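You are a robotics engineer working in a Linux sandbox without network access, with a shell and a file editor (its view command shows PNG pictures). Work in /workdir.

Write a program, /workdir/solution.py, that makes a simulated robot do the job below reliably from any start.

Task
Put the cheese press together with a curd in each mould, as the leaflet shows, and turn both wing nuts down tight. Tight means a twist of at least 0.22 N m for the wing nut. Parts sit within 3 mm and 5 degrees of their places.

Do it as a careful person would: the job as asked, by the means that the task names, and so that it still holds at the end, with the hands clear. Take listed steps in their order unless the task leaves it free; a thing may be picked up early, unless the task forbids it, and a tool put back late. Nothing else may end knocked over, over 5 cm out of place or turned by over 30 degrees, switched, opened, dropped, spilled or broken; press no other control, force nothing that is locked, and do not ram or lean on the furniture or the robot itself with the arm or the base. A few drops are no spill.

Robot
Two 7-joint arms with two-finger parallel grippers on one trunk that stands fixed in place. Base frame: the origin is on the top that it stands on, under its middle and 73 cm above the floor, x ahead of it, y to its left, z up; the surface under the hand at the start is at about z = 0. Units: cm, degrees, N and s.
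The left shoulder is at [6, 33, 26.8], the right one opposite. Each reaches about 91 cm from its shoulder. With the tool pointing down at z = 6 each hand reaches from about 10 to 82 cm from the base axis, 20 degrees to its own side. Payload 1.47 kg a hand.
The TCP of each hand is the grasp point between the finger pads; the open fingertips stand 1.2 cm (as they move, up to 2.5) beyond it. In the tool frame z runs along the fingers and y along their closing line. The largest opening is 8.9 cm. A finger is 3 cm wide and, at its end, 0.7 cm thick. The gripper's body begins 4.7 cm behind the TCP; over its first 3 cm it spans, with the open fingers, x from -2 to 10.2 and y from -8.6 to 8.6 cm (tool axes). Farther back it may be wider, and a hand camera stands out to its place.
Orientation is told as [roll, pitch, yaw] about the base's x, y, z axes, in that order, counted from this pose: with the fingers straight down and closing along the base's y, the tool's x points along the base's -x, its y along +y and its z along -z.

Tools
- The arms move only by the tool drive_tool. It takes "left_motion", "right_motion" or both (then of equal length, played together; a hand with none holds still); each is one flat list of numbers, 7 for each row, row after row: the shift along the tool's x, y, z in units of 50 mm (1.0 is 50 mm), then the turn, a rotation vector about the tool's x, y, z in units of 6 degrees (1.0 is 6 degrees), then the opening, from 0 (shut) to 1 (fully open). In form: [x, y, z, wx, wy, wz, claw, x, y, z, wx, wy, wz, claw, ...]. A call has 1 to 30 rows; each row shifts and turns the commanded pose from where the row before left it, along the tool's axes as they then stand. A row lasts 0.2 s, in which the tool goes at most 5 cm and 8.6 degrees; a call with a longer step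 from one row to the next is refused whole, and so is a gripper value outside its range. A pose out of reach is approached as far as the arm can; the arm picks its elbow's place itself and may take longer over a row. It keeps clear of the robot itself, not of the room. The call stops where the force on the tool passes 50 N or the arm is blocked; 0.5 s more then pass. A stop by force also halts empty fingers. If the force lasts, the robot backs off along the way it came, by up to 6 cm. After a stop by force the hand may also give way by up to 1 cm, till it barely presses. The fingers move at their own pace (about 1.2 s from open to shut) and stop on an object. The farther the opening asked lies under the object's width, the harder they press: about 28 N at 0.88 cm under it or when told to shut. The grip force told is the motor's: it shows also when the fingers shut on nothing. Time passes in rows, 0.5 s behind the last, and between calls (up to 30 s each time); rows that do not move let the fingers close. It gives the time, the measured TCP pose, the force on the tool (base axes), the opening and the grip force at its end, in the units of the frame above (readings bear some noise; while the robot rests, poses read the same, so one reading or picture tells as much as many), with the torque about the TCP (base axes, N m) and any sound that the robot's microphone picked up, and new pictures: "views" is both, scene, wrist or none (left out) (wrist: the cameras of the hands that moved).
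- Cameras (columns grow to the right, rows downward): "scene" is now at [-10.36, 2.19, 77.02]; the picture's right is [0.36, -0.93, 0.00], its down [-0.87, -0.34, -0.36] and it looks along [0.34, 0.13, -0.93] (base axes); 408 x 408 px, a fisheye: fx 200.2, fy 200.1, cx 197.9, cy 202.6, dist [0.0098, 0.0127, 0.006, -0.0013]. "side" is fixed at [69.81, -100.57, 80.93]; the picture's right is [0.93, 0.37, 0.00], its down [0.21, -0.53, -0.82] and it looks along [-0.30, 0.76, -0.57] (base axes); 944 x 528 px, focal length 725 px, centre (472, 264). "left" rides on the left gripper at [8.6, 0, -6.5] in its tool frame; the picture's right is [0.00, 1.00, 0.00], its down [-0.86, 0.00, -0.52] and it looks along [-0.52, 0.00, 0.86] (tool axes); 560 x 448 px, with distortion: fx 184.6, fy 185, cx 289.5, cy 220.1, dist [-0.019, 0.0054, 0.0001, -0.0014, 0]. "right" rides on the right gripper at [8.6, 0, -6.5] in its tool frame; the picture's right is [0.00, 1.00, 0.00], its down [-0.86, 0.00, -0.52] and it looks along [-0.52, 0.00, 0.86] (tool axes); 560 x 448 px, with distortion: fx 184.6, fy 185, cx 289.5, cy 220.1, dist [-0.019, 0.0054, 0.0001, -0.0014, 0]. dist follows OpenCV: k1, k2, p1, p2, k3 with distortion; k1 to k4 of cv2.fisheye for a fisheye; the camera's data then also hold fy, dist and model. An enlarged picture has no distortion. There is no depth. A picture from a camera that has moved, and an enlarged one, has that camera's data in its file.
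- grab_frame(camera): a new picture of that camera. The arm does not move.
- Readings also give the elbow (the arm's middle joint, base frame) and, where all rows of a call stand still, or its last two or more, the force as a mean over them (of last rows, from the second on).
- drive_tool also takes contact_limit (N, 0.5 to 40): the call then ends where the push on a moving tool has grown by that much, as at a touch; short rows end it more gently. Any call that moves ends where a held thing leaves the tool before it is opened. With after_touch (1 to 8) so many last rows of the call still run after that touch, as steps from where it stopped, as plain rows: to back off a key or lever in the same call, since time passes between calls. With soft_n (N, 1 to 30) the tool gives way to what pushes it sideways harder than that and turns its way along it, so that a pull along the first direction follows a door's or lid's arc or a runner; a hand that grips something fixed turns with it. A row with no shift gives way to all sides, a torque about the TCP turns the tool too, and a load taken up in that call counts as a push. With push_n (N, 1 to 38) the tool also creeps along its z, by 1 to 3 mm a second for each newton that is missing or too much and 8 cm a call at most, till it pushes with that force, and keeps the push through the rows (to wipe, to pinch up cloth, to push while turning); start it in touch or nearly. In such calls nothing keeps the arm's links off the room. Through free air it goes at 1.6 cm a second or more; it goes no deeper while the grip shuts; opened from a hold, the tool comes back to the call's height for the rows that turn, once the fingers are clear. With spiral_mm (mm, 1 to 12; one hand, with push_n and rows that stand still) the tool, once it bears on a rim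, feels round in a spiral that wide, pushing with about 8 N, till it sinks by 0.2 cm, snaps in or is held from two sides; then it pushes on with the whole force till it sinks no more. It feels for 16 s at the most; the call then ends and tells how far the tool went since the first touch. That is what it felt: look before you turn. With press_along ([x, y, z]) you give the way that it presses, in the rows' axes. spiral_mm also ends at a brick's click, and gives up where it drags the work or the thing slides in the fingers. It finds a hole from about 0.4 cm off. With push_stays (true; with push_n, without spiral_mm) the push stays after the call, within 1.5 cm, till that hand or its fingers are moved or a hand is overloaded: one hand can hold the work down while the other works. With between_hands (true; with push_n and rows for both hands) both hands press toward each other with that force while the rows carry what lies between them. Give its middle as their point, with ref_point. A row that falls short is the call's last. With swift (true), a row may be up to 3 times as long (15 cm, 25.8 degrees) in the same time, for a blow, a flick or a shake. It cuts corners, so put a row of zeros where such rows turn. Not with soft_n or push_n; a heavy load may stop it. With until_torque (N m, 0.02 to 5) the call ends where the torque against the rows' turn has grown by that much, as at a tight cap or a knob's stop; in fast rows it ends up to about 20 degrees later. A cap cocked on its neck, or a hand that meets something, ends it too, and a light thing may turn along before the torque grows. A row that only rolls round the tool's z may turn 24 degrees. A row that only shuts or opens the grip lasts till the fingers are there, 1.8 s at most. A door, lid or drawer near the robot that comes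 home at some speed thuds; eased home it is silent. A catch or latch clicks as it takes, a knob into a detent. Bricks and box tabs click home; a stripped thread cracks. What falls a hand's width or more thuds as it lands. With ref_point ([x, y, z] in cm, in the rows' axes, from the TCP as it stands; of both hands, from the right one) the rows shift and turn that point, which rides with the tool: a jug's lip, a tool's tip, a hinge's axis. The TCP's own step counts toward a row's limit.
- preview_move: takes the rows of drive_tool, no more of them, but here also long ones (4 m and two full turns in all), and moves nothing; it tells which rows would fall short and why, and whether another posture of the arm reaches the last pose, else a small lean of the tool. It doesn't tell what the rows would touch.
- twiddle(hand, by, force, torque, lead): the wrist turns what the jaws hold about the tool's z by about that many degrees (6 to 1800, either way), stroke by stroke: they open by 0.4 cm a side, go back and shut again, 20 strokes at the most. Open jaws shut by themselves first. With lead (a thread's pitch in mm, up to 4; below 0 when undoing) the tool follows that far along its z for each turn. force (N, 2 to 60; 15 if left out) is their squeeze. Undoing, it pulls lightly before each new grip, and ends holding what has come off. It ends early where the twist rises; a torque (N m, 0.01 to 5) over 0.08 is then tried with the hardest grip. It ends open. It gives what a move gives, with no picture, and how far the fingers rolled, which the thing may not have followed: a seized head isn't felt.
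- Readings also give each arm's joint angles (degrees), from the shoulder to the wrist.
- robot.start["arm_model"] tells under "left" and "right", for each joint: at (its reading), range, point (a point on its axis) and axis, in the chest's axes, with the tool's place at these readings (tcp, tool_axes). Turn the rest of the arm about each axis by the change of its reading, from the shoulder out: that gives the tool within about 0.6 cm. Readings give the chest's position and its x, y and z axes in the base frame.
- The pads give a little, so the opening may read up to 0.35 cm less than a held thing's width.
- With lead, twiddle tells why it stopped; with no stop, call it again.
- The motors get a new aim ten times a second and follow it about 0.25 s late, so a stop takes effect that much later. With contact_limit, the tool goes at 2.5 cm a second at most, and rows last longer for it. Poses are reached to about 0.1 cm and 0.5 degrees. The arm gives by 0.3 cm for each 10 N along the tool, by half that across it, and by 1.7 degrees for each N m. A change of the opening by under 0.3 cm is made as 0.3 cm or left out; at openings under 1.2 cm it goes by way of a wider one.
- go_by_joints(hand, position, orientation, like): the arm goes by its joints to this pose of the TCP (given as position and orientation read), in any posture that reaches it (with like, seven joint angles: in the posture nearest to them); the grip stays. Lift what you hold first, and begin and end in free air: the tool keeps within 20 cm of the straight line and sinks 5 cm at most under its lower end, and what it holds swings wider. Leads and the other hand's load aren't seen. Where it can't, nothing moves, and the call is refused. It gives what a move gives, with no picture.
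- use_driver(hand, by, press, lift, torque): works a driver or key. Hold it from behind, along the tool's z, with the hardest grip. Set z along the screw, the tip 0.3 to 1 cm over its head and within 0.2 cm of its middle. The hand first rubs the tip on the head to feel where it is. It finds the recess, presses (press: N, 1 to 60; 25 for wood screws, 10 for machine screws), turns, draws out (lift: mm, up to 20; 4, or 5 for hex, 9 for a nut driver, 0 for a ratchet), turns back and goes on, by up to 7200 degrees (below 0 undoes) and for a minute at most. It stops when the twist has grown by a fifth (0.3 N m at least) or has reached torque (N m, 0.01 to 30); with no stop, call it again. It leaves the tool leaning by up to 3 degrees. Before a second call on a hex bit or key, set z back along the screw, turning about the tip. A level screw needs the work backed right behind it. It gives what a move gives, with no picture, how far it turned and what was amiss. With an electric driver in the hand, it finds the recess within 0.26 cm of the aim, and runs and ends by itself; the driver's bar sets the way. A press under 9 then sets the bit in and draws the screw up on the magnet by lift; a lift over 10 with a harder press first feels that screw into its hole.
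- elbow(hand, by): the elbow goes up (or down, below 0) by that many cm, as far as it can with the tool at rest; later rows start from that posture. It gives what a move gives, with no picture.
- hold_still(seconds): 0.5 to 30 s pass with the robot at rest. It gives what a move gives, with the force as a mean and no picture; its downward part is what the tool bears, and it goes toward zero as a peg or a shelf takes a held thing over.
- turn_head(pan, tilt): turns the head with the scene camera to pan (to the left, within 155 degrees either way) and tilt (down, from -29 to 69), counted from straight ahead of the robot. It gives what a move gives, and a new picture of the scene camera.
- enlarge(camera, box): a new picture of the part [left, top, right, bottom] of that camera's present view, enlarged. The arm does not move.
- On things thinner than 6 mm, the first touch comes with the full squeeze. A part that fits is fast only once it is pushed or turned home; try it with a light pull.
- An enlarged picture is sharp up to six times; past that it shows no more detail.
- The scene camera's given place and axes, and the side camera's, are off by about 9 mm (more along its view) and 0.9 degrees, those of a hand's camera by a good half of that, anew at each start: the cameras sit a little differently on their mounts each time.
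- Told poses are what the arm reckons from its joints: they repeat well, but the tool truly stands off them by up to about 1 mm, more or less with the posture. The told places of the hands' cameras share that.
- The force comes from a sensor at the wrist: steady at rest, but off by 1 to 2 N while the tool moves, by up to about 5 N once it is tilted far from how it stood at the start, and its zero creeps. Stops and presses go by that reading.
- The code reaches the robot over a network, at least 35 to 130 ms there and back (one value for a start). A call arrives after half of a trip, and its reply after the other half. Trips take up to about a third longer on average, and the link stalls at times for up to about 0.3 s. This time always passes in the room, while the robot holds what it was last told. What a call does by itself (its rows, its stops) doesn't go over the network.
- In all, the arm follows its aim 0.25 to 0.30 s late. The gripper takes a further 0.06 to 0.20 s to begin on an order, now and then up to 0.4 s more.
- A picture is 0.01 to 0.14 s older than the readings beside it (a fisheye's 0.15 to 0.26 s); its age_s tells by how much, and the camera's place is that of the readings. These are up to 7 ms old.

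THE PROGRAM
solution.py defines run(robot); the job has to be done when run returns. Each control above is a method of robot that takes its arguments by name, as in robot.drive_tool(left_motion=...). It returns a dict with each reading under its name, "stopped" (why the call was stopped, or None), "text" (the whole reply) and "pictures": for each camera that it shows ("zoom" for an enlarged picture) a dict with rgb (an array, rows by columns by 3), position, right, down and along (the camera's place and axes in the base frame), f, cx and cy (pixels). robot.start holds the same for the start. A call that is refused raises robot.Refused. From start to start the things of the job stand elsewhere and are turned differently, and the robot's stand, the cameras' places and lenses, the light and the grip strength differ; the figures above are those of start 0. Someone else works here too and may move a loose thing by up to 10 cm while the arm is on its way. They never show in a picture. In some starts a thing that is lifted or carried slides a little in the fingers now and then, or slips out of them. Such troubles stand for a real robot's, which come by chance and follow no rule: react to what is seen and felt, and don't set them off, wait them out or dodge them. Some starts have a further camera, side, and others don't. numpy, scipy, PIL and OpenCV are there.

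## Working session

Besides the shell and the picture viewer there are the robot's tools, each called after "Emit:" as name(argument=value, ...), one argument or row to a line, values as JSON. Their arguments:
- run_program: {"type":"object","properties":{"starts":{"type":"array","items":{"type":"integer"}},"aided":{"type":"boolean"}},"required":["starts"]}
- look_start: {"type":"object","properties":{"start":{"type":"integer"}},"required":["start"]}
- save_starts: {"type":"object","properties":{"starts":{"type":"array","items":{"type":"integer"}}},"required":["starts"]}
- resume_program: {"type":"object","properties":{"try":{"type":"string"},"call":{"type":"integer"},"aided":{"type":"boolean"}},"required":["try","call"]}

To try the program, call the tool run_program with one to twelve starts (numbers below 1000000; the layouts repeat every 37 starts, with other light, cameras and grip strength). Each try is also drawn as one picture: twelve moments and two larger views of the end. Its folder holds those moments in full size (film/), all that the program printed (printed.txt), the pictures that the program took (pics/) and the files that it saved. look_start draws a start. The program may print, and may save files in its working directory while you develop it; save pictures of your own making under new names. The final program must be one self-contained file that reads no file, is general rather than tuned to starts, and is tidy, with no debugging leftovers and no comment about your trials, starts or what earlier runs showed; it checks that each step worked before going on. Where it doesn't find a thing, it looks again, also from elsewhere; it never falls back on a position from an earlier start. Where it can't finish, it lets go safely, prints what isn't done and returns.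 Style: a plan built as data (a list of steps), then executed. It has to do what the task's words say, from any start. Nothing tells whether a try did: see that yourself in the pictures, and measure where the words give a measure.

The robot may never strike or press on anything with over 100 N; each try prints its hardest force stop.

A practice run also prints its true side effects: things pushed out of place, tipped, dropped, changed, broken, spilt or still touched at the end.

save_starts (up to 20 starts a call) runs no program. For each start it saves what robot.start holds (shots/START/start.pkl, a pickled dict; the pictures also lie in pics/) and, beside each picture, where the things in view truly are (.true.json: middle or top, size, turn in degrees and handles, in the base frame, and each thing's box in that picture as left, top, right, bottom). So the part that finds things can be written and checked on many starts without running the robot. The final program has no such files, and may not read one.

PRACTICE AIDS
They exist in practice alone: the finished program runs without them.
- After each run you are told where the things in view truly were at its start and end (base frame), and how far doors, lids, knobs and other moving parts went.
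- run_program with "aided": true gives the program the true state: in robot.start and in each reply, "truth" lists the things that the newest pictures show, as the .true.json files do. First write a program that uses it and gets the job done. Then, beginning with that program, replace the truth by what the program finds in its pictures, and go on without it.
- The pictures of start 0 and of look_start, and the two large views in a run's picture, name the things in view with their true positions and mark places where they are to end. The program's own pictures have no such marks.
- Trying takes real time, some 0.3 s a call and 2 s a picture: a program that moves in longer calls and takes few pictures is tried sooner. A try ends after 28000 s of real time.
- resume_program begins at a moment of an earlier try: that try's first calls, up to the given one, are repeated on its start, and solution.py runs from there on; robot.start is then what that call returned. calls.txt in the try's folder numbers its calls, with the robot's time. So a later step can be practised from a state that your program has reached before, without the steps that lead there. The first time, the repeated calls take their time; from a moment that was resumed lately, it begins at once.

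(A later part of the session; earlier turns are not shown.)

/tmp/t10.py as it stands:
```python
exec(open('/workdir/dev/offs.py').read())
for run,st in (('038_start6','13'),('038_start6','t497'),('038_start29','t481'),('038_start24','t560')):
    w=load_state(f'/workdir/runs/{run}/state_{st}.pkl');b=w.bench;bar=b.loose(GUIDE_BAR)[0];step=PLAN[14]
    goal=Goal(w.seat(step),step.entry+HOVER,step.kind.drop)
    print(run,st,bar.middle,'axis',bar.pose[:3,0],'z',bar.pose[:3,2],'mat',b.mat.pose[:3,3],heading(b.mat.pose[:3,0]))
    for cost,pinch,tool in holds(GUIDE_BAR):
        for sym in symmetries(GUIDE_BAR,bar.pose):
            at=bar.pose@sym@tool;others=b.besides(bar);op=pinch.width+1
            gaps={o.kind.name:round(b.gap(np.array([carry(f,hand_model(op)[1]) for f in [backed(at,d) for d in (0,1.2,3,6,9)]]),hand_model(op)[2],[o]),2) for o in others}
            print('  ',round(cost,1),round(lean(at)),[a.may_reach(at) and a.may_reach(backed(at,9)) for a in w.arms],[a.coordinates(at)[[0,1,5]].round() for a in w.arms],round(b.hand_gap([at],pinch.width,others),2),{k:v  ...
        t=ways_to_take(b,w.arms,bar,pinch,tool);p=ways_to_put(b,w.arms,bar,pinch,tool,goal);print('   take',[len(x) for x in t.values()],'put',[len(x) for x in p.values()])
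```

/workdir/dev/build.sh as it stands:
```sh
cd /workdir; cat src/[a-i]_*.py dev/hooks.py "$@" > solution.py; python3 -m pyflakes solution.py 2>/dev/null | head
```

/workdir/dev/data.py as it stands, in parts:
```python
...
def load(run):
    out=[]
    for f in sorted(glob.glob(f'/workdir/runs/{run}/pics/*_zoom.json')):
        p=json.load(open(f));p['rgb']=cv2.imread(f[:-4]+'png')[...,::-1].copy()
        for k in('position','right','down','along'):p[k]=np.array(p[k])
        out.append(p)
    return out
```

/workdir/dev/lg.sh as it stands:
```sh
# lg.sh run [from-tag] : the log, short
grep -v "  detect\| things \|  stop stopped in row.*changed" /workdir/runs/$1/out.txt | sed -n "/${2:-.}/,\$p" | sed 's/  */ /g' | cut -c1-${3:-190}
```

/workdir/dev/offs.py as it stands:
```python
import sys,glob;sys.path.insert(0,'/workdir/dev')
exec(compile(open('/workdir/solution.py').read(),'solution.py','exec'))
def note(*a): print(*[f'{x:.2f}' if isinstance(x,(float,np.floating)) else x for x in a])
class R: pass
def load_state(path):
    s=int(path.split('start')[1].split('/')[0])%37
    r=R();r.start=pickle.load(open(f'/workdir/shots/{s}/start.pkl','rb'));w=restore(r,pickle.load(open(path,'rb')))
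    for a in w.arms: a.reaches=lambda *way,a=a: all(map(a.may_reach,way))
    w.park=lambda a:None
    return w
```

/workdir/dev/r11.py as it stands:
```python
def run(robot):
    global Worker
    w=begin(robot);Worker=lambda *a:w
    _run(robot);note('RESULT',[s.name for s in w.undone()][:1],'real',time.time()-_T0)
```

```bash
cd /workdir; bash dev/build.sh dev/r11.py; python3 /tmp/t10.py
```

```text
038_start6 13 [19.57  2.84  1.59] axis [-0.  1. -0.] z [-0.47  0.    0.88] mat [35.96  3.91 -0.  ] 90.00593791495716
   0.0 152 [np.True_, np.False_] [array([ 33., -67., -23.]), array([  38.,   71., -160.])] -1.0 {'mast': np.float64(-0.86)}
   0.0 152 [np.False_, np.True_] [array([ 33., -67., 157.]), array([38., 71., 20.])] -1.0 {'mast': np.float64(-0.86)}
   take [0, 0] put [2, 2]
   0.0 152 [np.False_, np.True_] [array([ 33., -67., 157.]), array([38., 71., 20.])] -1.0 {'mast': np.float64(-0.86)}
   0.0 152 [np.True_, np.False_] [array([ 33., -67., -23.]), array([  38.,   71., -160.])] -1.0 {'mast': np.float64(-0.86)}
   take [0, 0] put [2, 2]
   0.6 152 [np.True_, np.False_] [array([ 33., -68., -22.]), array([  38.,   71., -161.])] -0.15 {'mast': np.float64(-1.07)}
   0.6 152 [np.False_, np.True_] [array([ 33., -68., 158.]), array([38., 71., 19.])] -0.15 {'mast': np.float64(-1.07)}
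   take [0, 0] put [2, 2]
   0.6 152 [np.False_, np.True_] [array([ 33., -68., 158.]), array([38., 71., 19.])] -0.15 {'mast': np.float64(-1.07)}
   0.6 152 [np.True_, np.False_] [array([ 33., -68., -22.]), array([  38.,   71., -161.])] -0.15 {'mast': np.float64(-1.07)}
   take [0, 0] put [2, 2]
   1.2 152 [np.True_, np.False_] [array([ 33., -68., -22.]), array([  38.,   71., -161.])] -0.15 {'mast': np.float64(-1.16)}
   1.2 152 [np.False_, np.True_] [array([ 33., -68., 158.]), array([38., 71., 19.])] -0.15 {'mast': np.float64(-1.16)}
   take [0, 0] put [2, 2]
   1.2 152 [np.False_, np.True_] [array([ 33., -68., 158.]), array([38., 71., 19.])] -0.15 {'mast': np.float64(-1.16)}
   1.2 152 [np.True_, np.False_] [array([ 33., -68., -22.]), array([  38.,   71., -161.])] -0.15 {'mast': np.float64(-1.16)}
   take [0, 0] put [2, 2]
038_start6 t497 [17.95  8.72  0.78] axis [0. 1. 0.] z [ 0. -0.  1.] mat [35.96  3.91 -0.  ] 90.00593791495716
   0.0 180 [np.True_, np.False_] [array([ 27., -64., -26.]), array([  43.,   74., -164.])] -1.0 {}
   0.0 180 [np.True_, np.True_] [array([ 27., -64., 154.]), array([43., 74., 16.])] -1.0 {}
   take [0, 0] put [2, 2]
   0.0 180 [np.True_, np.True_] [array([ 27., -64., 154.]), array([43., 74., 16.])] -1.0 {}
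   0.0 180 [np.True_, np.False_] [array([ 27., -64., -26.]), array([  43.,   74., -164.])] -1.0 {}
   take [0, 0] put [2, 2]
   0.6 180 [np.True_, np.False_] [array([ 27., -64., -26.]), array([  43.,   74., -164.])] -1.0 {}
   0.6 180 [np.True_, np.True_] [array([ 27., -64., 154.]), array([43., 74., 16.])] -1.0 {}
   take [0, 0] put [2, 2]
   0.6 180 [np.True_, np.True_] [array([ 27., -64., 154.]), array([43., 74., 16.])] -1.0 {}
   0.6 180 [np.True_, np.False_] [array([ 27., -64., -26.]), array([  43.,   74., -164.])] -1.0 {}
   take [0, 0] put [2, 2]
   1.2 180 [np.True_, np.False_] [array([ 27., -64., -26.]), array([  43.,   74., -164.])] -1.0 {}
   1.2 180 [np.True_, np.True_] [array([ 27., -64., 154.]), array([43., 74., 16.])] -1.0 {}
   take [0, 0] put [2, 2]
   1.2 180 [np.True_, np.True_] [array([ 27., -64., 154.]), array([43., 74., 16.])] -1.0 {}
   1.2 180 [np.True_, np.False_] [array([ 27., -64., -26.]), array([  43.,   74., -164.])] -1.0 {}
   take [0, 0] put [2, 2]
038_start29 t481 [14.08  5.7   1.37] axis [ 0.35 -0.94  0.03] z [-0.12 -0.02  0.99] mat [37.5   4.19 -0.  ] 90.41354596802886
   0.0 173 [np.False_, np.True_] [array([  28.,  -74., -175.]), array([39., 79., 32.])] -0.79 {'mast': np.float64(-1.47)}
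   0.0 173 [np.True_, np.True_] [array([ 28., -74.,   5.]), array([  39.,   79., -148.])] -0.79 {'mast': np.float64(-1.47)}
   take [0, 0] put [2, 2]
   0.0 173 [np.True_, np.True_] [array([ 28., -74.,   5.]), array([  39.,   79., -148.])] -0.79 {'mast': np.float64(-1.47)}
   0.0 173 [np.False_, np.True_] [array([  28.,  -74., -175.]), array([39., 79., 32.])] -0.79 {'mast': np.float64(-1.47)}
   take [0, 0] put [2, 2]
   0.6 173 [np.False_, np.True_] [array([  28.,  -74., -175.]), array([39., 79., 32.])] -0.85 {'mast': np.float64(-1.44)}
   0.6 173 [np.True_, np.True_] [array([ 28., -74.,   5.]), array([  39.,   79., -148.])] -0.85 {'mast': np.float64(-1.44)}
   take [0, 0] put [2, 2]
   0.6 173 [np.True_, np.True_] [array([ 28., -74.,   5.]), array([  39.,   79., -148.])] -0.85 {'mast': np.float64(-1.44)}
   0.6 173 [np.False_, np.True_] [array([  28.,  -74., -175.]), array([39., 79., 32.])] -0.85 {'mast': np.float64(-1.44)}
   take [0, 0] put [2, 2]
   1.2 173 [np.False_, np.True_] [array([  28.,  -74., -175.]), array([39., 79., 32.])] -0.87 {'mast': np.float64(-1.41)}
   1.2 173 [np.True_, np.True_] [array([ 28., -74.,   5.]), array([  39.,   79., -148.])] -0.87 {'mast': np.float64(-1.41)}
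   take [0, 0] put [2, 2]
   1.2 173 [np.True_, np.True_] [array([ 28., -74.,   5.]), array([  39.,   79., -148.])] -0.87 {'mast': np.float64(-1.41)}
   1.2 173 [np.False_, np.True_] [array([  28.,  -74., -175.]), array([39., 79., 32.])] -0.87 {'mast': np.float64(-1.41)}
   take [0, 0] put [2, 2]
038_start24 t560 [9.81 6.18 0.7 ] axis [-0.13 -0.99  0.  ] z [0. 0. 1.] mat [36.14  8.99 -0.  ] 90.03577951035952
   0.0 180 [np.False_, np.True_] [array([ 27., -82., 164.]), array([39., 84., -2.])] -0.98 {'mast': np.float64(-0.98)}
   0.0 180 [np.True_, np.False_] [array([ 27., -82., -16.]), array([ 39.,  84., 178.])] -1.38 {'mast': np.float64(-1.38)}
   take [0, 0] put [2, 2]
   0.0 180 [np.True_, np.False_] [array([ 27., -82., -16.]), array([ 39.,  84., 178.])] -1.38 {'mast': np.float64(-1.38)}
   0.0 180 [np.False_, np.True_] [array([ 27., -82., 164.]), array([39., 84., -2.])] -0.98 {'mast': np.float64(-0.98)}
   take [0, 0] put [2, 2]
   0.6 180 [np.False_, np.True_] [array([ 27., -82., 164.]), array([39., 84., -2.])] -0.98 {'mast': np.float64(-0.98)}
   0.6 180 [np.True_, np.False_] [array([ 27., -82., -16.]), array([ 39.,  84., 178.])] -1.32 {'mast': np.float64(-1.32)}
   take [0, 0] put [2, 2]
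   0.6 180 [np.True_, np.False_] [array([ 27., -82., -16.]), array([ 39.,  84., 178.])] -1.32 {'mast': np.float64(-1.32)}
   0.6 180 [np.False_, np.True_] [array([ 27., -82., 164.]), array([39., 84., -2.])] -0.98 {'mast': np.float64(-0.98)}
   take [0, 0] put [2, 2]
   1.2 180 [np.False_, np.True_] [array([ 27., -82., 164.]), array([39., 84., -2.])] -0.98 {'mast': np.float64(-0.98)}
   1.2 180 [np.True_, np.False_] [array([ 27., -82., -16.]), array([ 39.,  84., 178.])] -1.29 {'mast': np.float64(-1.29)}
   take [0, 0] put [2, 2]
   1.2 180 [np.True_, np.False_] [array([ 27., -82., -16.]), array([ 39.,  84., 178.])] -1.29 {'mast': np.float64(-1.29)}
   1.2 180 [np.False_, np.True_] [array([ 27., -82., 164.]), array([39., 84., -2.])] -0.98 {'mast': np.float64(-0.98)}
   take [0, 0] put [2, 2]
```

```bash
cd /workdir; python3 - <<'E'
import json,glob,numpy as np
for s in range(37):
    fs=glob.glob(f'shots/{s}/pics/*.true.json')
    seen={}
    for f in fs:
        d=json.load(open(f))
        T=d['things'] if isinstance(d,dict) else d
        for t in T:
            if 'bar' in t['name'] or 'guide' in t['name']: seen[t['name']]=t
    print(s,[(k[:9],np.round(t['centre'],1).tolist(),t['yaw'],t['tilt']) for k,t in sorted(seen.items())])
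E
```

```text
0 [('dark pres', [48.6, -3.7, 1.9], 82.0, 0), ('pale guid', [23.5, 4.0, 1.7], -90.0, 0)]
1 [('dark pres', [47.5, 4.0, 1.9], -90.0, 0), ('pale guid', [23.5, 4.0, 1.7], -90.0, 0)]
2 [('dark pres', [47.5, 4.0, 1.9], -90.0, 0), ('pale guid', [17.3, 5.0, 0.7], -92.0, 0)]
3 [('dark pres', [47.5, 4.0, 1.9], -90.0, 0), ('pale guid', [20.3, 6.9, 1.7], 71.0, 0)]
4 [('dark pres', [47.5, 9.0, 1.9], -90.0, 0), ('pale guid', [23.5, 9.0, 1.7], -90.0, 0)]
5 [('dark pres', [47.5, 4.0, 1.9], -90.0, 0), ('pale guid', [23.5, 4.0, 1.7], -90.0, 0)]
6 [('dark pres', [47.4, 6.7, 1.9], -88.0, 0), ('pale guid', [19.5, 2.8, 1.5], -90.0, 28)]
7 [('dark pres', [47.5, -16.0, 1.9], -90.0, 0), ('pale guid', [23.5, -16.0, 1.7], -90.0, 0)]
8 [('dark pres', [47.5, 4.0, 1.9], -90.0, 0), ('pale guid', [23.5, 4.0, 1.7], -90.0, 0)]
9 [('dark pres', [47.5, 4.0, 1.9], -90.0, 0), ('pale guid', [23.5, 4.0, 1.7], -90.0, 0)]
10 [('dark pres', [47.5, -1.0, 1.9], -90.0, 0), ('pale guid', [21.0, -1.8, 1.7], -75.0, 0)]
11 [('dark pres', [42.5, 9.0, 1.9], -90.0, 0), ('pale guid', [18.5, 9.0, 1.7], -90.0, 0)]
12 [('dark pres', [47.5, 4.0, 1.9], -90.0, 0), ('pale guid', [23.5, 4.0, 1.7], -90.0, 0)]
13 [('dark pres', [42.5, -1.0, 1.9], -90.0, 0), ('pale guid', [16.0, -1.3, 1.7], 82.0, 0)]
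14 [('dark pres', [47.5, 4.0, 1.9], -90.0, 0), ('pale guid', [23.5, 4.0, 1.7], -90.0, 0)]
15 [('dark pres', [42.5, 9.0, 1.9], -90.0, 0), ('pale guid', [12.6, 9.3, 1.4], -75.0, 7)]
16 [('dark pres', [42.5, 4.0, 1.9], -90.0, 0), ('pale guid', [18.5, 4.0, 1.7], -90.0, 0)]
17 [('dark pres', [47.5, 4.0, 1.9], -90.0, 0), ('pale guid', [16.2, 7.6, 0.7], 90.0, 0)]
18 [('dark pres', [42.5, -1.0, 1.9], -90.0, 0), ('pale guid', [18.5, -1.0, 1.7], -90.0, 0)]
19 [('dark pres', [48.3, 2.0, 1.9], -99.0, 0), ('pale guid', [16.5, -0.7, 0.7], -91.0, 0)]
20 [('dark pres', [42.5, 9.0, 1.9], -90.0, 0), ('pale guid', [18.5, 9.0, 1.7], -90.0, 0)]
21 [('dark pres', [47.5, 9.0, 1.9], -90.0, 0), ('pale guid', [14.2, 6.2, 0.7], 99.0, 0)]
22 [('dark pres', [47.5, -1.0, 1.9], -90.0, 0), ('pale guid', [23.5, -1.0, 1.7], -90.0, 0)]
23 [('dark pres', [47.5, 4.0, 1.9], -90.0, 0), ('pale guid', [23.5, 4.0, 1.7], -90.0, 0)]
24 [('dark pres', [48.6, 4.6, 1.9], -88.0, 0), ('pale guid', [15.0, 10.6, 0.7], -96.0, 0)]
25 [('dark pres', [47.5, 9.0, 1.9], -90.0, 0), ('pale guid', [23.5, 9.0, 1.7], -90.0, 0)]
26 [('dark pres', [47.5, 4.0, 1.9], -90.0, 0), ('pale guid', [23.5, 4.0, 1.7], -90.0, 0)]
27 [('dark pres', [47.5, -26.0, 1.9], -90.0, 0), ('pale guid', [24.0, -27.3, 1.7], -93.0, 0)]
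28 [('dark pres', [47.5, 4.0, 1.9], -90.0, 0), ('pale guid', [23.5, 4.0, 1.7], -90.0, 0)]
29 [('dark pres', [47.5, 4.0, 1.9], -90.0, 0), ('pale guid', [14.2, 5.6, 1.3], -69.0, 4)]
30 [('dark pres', [47.5, -6.0, 1.9], -90.0, 0), ('pale guid', [15.6, 3.2, 0.7], 95.0, 0)]
31 [('dark pres', [47.5, -16.0, 1.9], -90.0, 0), ('pale guid', [14.3, -12.4, 0.7], 98.0, 0)]
32 [('dark pres', [47.5, 4.0, 1.9], -90.0, 0), ('pale guid', [23.5, 4.0, 1.7], -90.0, 0)]
33 [('dark pres', [47.5, 4.0, 1.9], -90.0, 0), ('pale guid', [23.5, 4.0, 1.7], -90.0, 0)]
34 [('dark pres', [47.5, 4.0, 1.9], -90.0, 0), ('pale guid', [23.5, 4.0, 1.7], -90.0, 0)]
35 [('dark pres', [47.5, -6.0, 1.9], -90.0, 0), ('pale guid', [13.6, 3.9, 0.7], -95.0, 0)]
36 [('dark pres', [47.5, 9.0, 1.9], -90.0, 0), ('pale guid', [15.8, 3.1, 0.7], 94.0, 0)]
```

```bash
cd /workdir; ls runs/038_start24 | head -20; ls runs/038_start24/film; ls runs/038_start29/film; ls runs/038_start24/*.png; bash dev/lg.sh 038_start24 "===== 13" | cut -c1-170 | head -60
```

```text
calls.txt
film
film.png
out.txt
ov_0092.jpg
ov_0096.jpg
ov_0103.jpg
ov_0107.jpg
ov_0114.jpg
ov_0119.jpg
ov_0126.jpg
ov_0130.jpg
ov_0137.jpg
ov_0142.jpg
ov_0149.jpg
ov_0153.jpg
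ov_0160.jpg
ov_0170.jpg
ov_0177.jpg
ov_0181.jpg
00_0s.png
01_40s.png
02_84s.png
03_146s.png
04_206s.png
05_292s.png
06_412s.png
07_564s.png
08_778s.png
09_912s.png
10_1069s.png
11_1201s.png
00_0s.png
01_37s.png
02_84s.png
03_148s.png
04_208s.png
05_291s.png
06_406s.png
07_558s.png
08_769s.png
09_907s.png
10_1068s.png
11_1245s.png
runs/038_start24/film.png
 650.8 #514 ===== 13
 650.8 #515 grasp left guide bar 2.06 [ 24.07 -67.7 2.64 -0. -0. -28.69] [ 38.15 -38.88 14.19 -0. -0. -51.32] [0. 0. 2.64] 5.80 0.00
 654.4 #519 refit base [-0.03 -0.06 0.01 -0. -0. 0.09] 0.88 0.82 273
 658.6 #523 refit guide bar [ 0.09 0.02 -0. 0. -0. -0.15] 0.96 0.96 180
 665.6 #526 TROUBLE the fingers met something beside the guide bar 
 665.6 #526 ===== t526
 685.7 #543 recheck guide bar False 0.17 0.47 735
 685.7 #543 seat the guide bar 0.75 0.78 26
 710.4 #560 seat the guide bar 0.00 0.76 0
 710.4 #560 TROUBLE no hand can take the guide bar 
 710.4 #560 ===== t560
 737.4 #578 seat the guide bar 0.00 0.76 0
 737.4 #578 TROUBLE no hand can take the guide bar 
 737.4 #578 ===== t578
 764.4 #596 seat the guide bar 0.00 0.76 0
 764.4 #596 TROUBLE no hand can take the guide bar 
 764.4 #596 ===== t596
 791.3 #614 seat the guide bar 0.00 0.76 0
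 791.3 #614 TROUBLE no hand can take the guide bar 
 791.3 #614 ===== t614
 818.0 #632 seat the guide bar 0.00 0.76 0
 818.0 #632 TROUBLE no hand can take the guide bar 
 818.0 #632 ===== t632
 844.7 #650 seat the guide bar 0.00 0.76 0
 844.7 #650 TROUBLE no hand can take the guide bar 
 844.7 #650 ===== t650
 871.4 #668 seat the guide bar 0.00 0.76 0
 871.4 #668 TROUBLE no hand can take the guide bar 
 871.4 #668 ===== t668
 898.0 #686 seat the guide bar 0.00 0.76 0
 898.0 #686 TROUBLE no hand can take the guide bar 
 898.0 #686 ===== t686
 924.7 #704 seat the guide bar 0.00 0.76 0
 924.7 #704 TROUBLE no hand can take the guide bar 
 924.7 #704 ===== t704
 951.4 #722 seat the guide bar 0.00 0.76 0
 951.4 #722 TROUBLE no hand can take the guide bar 
 951.4 #722 ===== t722
 978.3 #740 seat the guide bar 0.00 0.76 0
 978.3 #740 TROUBLE no hand can take the guide bar 
 978.3 #740 ===== t740
1005.0 #758 seat the guide bar 0.00 0.76 0
1005.0 #758 TROUBLE no hand can take the guide bar 
1005.0 #758 ===== t758
1031.8 #776 seat the guide bar 0.00 0.76 0
1031.8 #776 TROUBLE no hand can take the guide bar 
1031.8 #776 ===== t776
1058.6 #794 seat the guide bar 0.00 0.76 0
1058.6 #794 TROUBLE no hand can take the guide bar 
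1058.6 #794 ===== t794
1085.4 #812 seat the guide bar 0.00 0.76 0
1085.4 #812 TROUBLE no hand can take the guide bar 
1085.4 #812 ===== t812
1112.0 #830 seat the guide bar 0.00 0.76 0
1112.0 #830 TROUBLE no hand can take the guide bar 
1112.0 #830 ===== t830
1138.8 #848 seat the guide bar 0.00 0.76 0
1138.8 #848 TROUBLE no hand can take the guide bar 
1138.8 #848 ===== t848
1165.5 #866 seat the guide bar 0.00 0.76 0
```

View /workdir/runs/038_start24/film/08_778s.png

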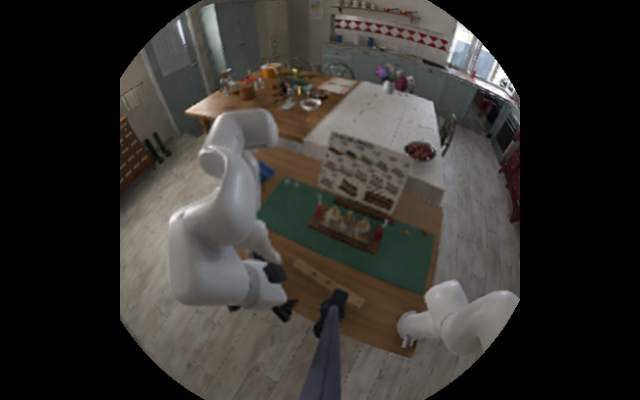

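View /workdir/runs/038_start29/film/08_769s.png

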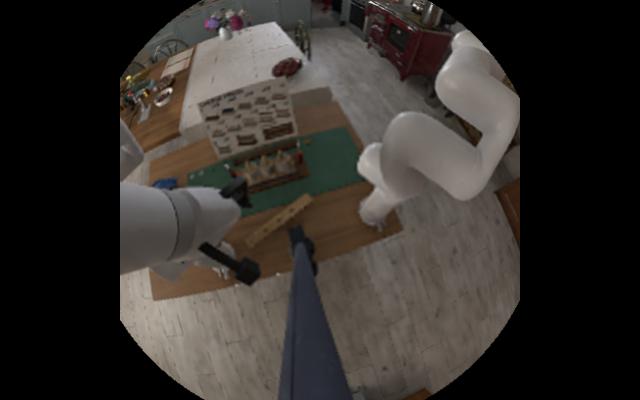

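```bash
cd /workdir; python3 dev/bias.py 038 033 034; cat dev/mc.py
```

```text
038_start23 [ 0.3  -0.05  0.   -0.05  0.3  -0.15]
038_start22 [0.2 0.3 0.3 0.1 0.4 0.1]
038_start6 [-0.05  0.25  0.15  0.15 -0.15  0.15]
038_start26 [ 0.15  0.1   0.15 -0.1   0.25 -0.1 ]
038_start25 [0.1  0.25 0.4  0.05 0.2  0.05]
038_start29 [ 0.6   0.05  0.3  -0.15  0.5  -0.05]
038_start13 [0.45 0.15 0.35 0.15 0.35 0.15]
038_start18 [0.2 0.1 0.2 0.3 0.2 0.1]
038_start19 [0.3 0.2 0.5 0.3 0.4 0.6]
038_start17 [0.35 0.3  0.25 0.3  0.35 0.2 ]
038_start21 [0.35 0.3  0.45 0.2  0.35 0.2 ]
038_start24 [0.1 0.4 0.2 0.4 0.1 0.4]
034_start5 [ 0.1  0.1  0.3 -0.1  0.2  0.1]
034_start17 [0.15 0.45 0.35 0.35 0.25 0.35]
034_start9 [ 0.4 -0.2  0.5 -0.2  0.3 -0. ]
034_start27 [ 0.45  0.1   0.25 -0.1   0.35  0.2 ]
034_start13 [ 0.55 -0.1   0.55  0.1   0.55  0.1 ]
034_start6 [0.  0.2 0.  0.3 0.  0.1]
034_start16 [0.2 0.2 0.2 0.1 0.5 0. ]
034_start4 [ 0.3 -0.1  0.1 -0.2  0.3 -0.2]
034_start14 [ 0.35 -0.05  0.25 -0.05  0.35  0.05]
034_start12 [ 0.5 -0.2  0.5 -0.1  0.3 -0. ]
034_start29 [ 0.4   0.25  0.5   0.15  0.4  -0.05]
('curd', 'held', -1) 154 [ 0.05  0.03 -0.03] [0.13 0.11 0.08]
('curd', 'judged', -1) 69 [ 0.04  0.03 -0.  ] [0.1 0.1 0. ]
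('curd', 'loose', -1) 75 [ 0.05  0.03 -0.01] [0.1  0.1  0.02]
('guide bar', 'held', -1) 14 [ 0.11  0.03 -0.05] [0.08 0.12 0.08]
('guide bar', 'held', 1) 22 [-0.01 -0.09  0.  ] [0.11 0.1  0.04]
('guide bar', 'judged', -1) 6 [ 0.1   0.03 -0.04] [0.06 0.08 0.01]
('guide bar', 'judged', 1) 11 [-0.02 -0.04 -0.04] [0.12 0.1  0.01]
('guide bar', 'loose', -1) 7 [ 0.12 -0.   -0.02] [0.08 0.1  0.05]
('guide bar', 'loose', 1) 14 [ 0.01 -0.05  0.  ] [0.11 0.09 0.02]
('mould', 'held', -1) 138 [ 0.03 -0.   -0.03] [0.15 0.15 0.11]
('mould', 'held', 1) 25 [ 0.   -0.   -0.05] [0.13 0.08 0.05]
('mould', 'judged', -1) 57 [ 0.04  0.01 -0.06] [0.11 0.14 0.02]
('mould', 'judged', 1) 12 [ 0.04 -0.05 -0.07] [0.13 0.1  0.01]
('mould', 'loose', -1) 64 [ 0.01 -0.   -0.07] [0.13 0.11 0.05]
('mould', 'loose', 1) 16 [-0.01 -0.03 -0.09] [0.12 0.09 0.03]
('mould', 'placed', -1) 304 [ 0.05  0.03 -0.04] [0.12 0.1  0.04]
('mould holder', 'held', -1) 3 [ 0.12 -0.01  0.2 ] [0.01 0.03 0.02]
('mould holder', 'held', 1) 47 [0.06 0.03 0.13] [0.11 0.13 0.05]
('mould holder', 'judged', -1) 1 [0.01 0.08 0.09] [0. 0. 0.]
('mould holder', 'judged', 1) 21 [-0.01  0.04  0.06] [0.09 0.1  0.02]
('mould holder', 'loose', -1) 1 [0.08 0.02 0.14] [0. 0. 0.]
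('mould holder', 'loose', 1) 22 [0.03 0.03 0.08] [0.11 0.11 0.03]
('mould holder', 'placed', -1) 75 [ 0.05 -0.    0.03] [0.13 0.14 0.04]
('mould holder', 'placed', 1) 12 [-0.    0.    0.03] [0.12 0.09 0.02]
('pan', 'held', -1) 2 [ 0.06  0.11 -0.01] [0.01 0.   0.01]
('pan', 'held', 1) 44 [-0.03  0.12 -0.08] [0.13 0.19 0.13]
('pan', 'judged', -1) 1 [0.12 0.11 0.01] [0. 0. 0.]
('pan', 'judged', 1) 22 [-0.02  0.06 -0.04] [0.12 0.1  0.06]
('pan', 'loose', -1) 1 [ 0.13  0.12 -0.03] [0. 0. 0.]
('pan', 'loose', 1) 23 [-0.01  0.11 -0.06] [0.12 0.13 0.04]
('pan', 'placed', -1) 2 [ 0.09  0.02 -0.01] [0.   0.01 0.01]
('pan', 'placed', 1) 25 [ 0.    0.05 -0.07] [0.16 0.11 0.09]
('plunger', 'held', -1) 154 [ 0.04  0.02 -0.05] [0.13 0.1  0.06]
('plunger', 'judged', -1) 69 [ 0.07  0.03 -0.  ] [0.11 0.09 0.  ]
('plunger', 'loose', -1) 72 [ 0.02 -0.   -0.04] [0.1  0.1  0.03]
('press bar', 'held', -1) 11 [ 0.06  0.11 -0.09] [0.06 0.09 0.06]
('press bar', 'held', 1) 27 [ 0.   -0.12 -0.1 ] [0.1  0.12 0.08]
('press bar', 'judged', -1) 5 [ 0.07  0.08 -0.01] [0.03 0.14 0.  ]
('press bar', 'judged', 1) 12 [ 0.01 -0.09 -0.  ] [0.1  0.15 0.  ]
('press bar', 'loose', -1) 5 [ 0.06  0.09 -0.01] [0.04 0.07 0.02]
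('press bar', 'loose', 1) 12 [-0.   -0.07 -0.02] [0.11 0.1  0.01]
('spacer', 'held', -1) 4 [0.07 0.05 0.04] [0.03 0.01 0.02]
('spacer', 'held', 1) 94 [ 0.05  0.04 -0.03] [0.1  0.13 0.1 ]
('spacer', 'judged', -1) 2 [ 0.02 -0.   -0.05] [0.01 0.02 0.  ]
('spacer', 'judged', 1) 46 [-0.    0.11 -0.05] [0.12 0.24 0.  ]
('spacer', 'loose', -1) 2 [0.07 0.02 0.01] [0. 0. 0.]
('spacer', 'loose', 1) 44 [ 0.04  0.02 -0.01] [0.1  0.11 0.01]
('washer', 'held', 1) 36 [0.08 0.01 0.02] [0.1  0.12 0.07]
('washer', 'judged', 1) 16 [0.04 0.01 0.05] [0.11 0.12 0.  ]
('washer', 'loose', 1) 17 [ 0.04 -0.01 -0.02] [0.1  0.12 0.04]
pan [ 0.06 -0.01] [0.06 0.09]
holder [0.18 0.06] [0.1  0.13]
cheese mould [0.24 0.08] [0.15 0.16]
plunger [0.29 0.1 ] [0.16 0.18]
exec(open('/workdir/dev/offs.py').read())
def note(*a): pass
rng=np.random.default_rng(int(sys.argv[2]) if len(sys.argv)>2 else 0)
CL={'mould':(3,[(90,0),(180,0)]),'curd':(7,[(90,0)]),'plunger':(10,[(106.5,0)]),'spacer':(12,[(90,0)]),'washer':(16,[(0,0),(90,0)]),'guide bar':(13,[(90,0)]),'press bar':(14,[(90,0)]),'wing nut':(18,[(90,18),(122,0),(180,0)]),'mould holder':(1,[(90,0),(180,0)]),'pan':(0,[(180,0)])}
for name in sys.argv[1].split(','):
  i,poses=CL[name];step=PLAN[i+1]
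  for tilt,roll in poses:
    res=[];t0=time.time()
    for k in range(10):
        run=['025_start2','025_start15','025_start1'][k%3]
        w=load_state(f'/workdir/runs/{run}/state_{i:02d}.pkl');b=w.bench;th=b.loose(step.kind)[0]
        b.things=[t for t in b.things if t is th or t.kind is not th.kind or t.placed]
        while 1:
            p=b.mat.pose[:3,3]+[rng.uniform(-21,15),rng.uniform(-47,47),0]
            f=pose(p,turn(Z*rng.uniform(0,360))@turn(X*tilt)@turn(Z*roll))@pose(-th.kind.shape.middle)
            C=carry(f,th.kind.shape.corners);fl=floor_under(b.mat,C)
            if fl.min()!=fl.max(): continue
            f=raised(f,fl[0]-C[:,2].min())
            if b.gap(carry(f,np.r_[th.kind.shape.corners,th.kind.shape.probes[0]]),0,b.besides(th))>0.3: break
        th.pose=f;m0=th.middle-b.mat.pose[:3,3];log=''
        def shift(thing,goal):
            g=w.choose([thing],goal)
            if g:
                globals()['log']+='s' if lean(goal.pose)<45 else f'l{g.drop:.2f}_'
                sp=goal.pose@g.put;thing.pose=sp if lean(sp)>45 else levelled(sp,MAT_TOP)
                if thing.kind is NUT and 45<lean(sp): thing.pose=on_its_side(NUT,pose((*thing.middle[:2],1)),heading(sp[:3,2]),18)
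            return g is not None
        def nudge(thing,goal):
            global log
            ways=sorted(pushes(b,w.arms,thing,goal),key=lambda e:e[0])
            if ways:
                _,arm,s,e=ways[0];thing.pose=pose((e-s)[:3,3]-0.75*unit((e-s)[:3,3]))@thing.pose;log+='p'
                if thing.kind is NUT and lean(thing.pose)>170: thing.pose=on_its_side(NUT,pose((*thing.middle[:2],thing.middle[2]-1.14)),heading((e-s)[:3,3])+180,18)
            return bool(ways)
        w.shift=shift;w.nudge=nudge;w.look_afresh=lambda t:None;seat=w.seat(step);goal=Goal(seat,step.entry+HOVER,step.kind.drop,3 if step.kind is NUT else 62)
        try:
            for n in range(7):
                if w.choose([th],goal): log+=str(n);break
                w.rearrange([th],goal)
            else: log+='LOOP'
        except Trouble as t: log+=f'FAIL{n}({m0[0]:.0f},{m0[1]:.0f};{heading(f[:3,2]):.0f};gap{b.gap(carry(f,th.kind.shape.corners),0,b.besides(th)):.1f})'
        res.append(log)
    print(name,tilt,roll,' '.join(res),round(time.time()-t0),flush=True)
```

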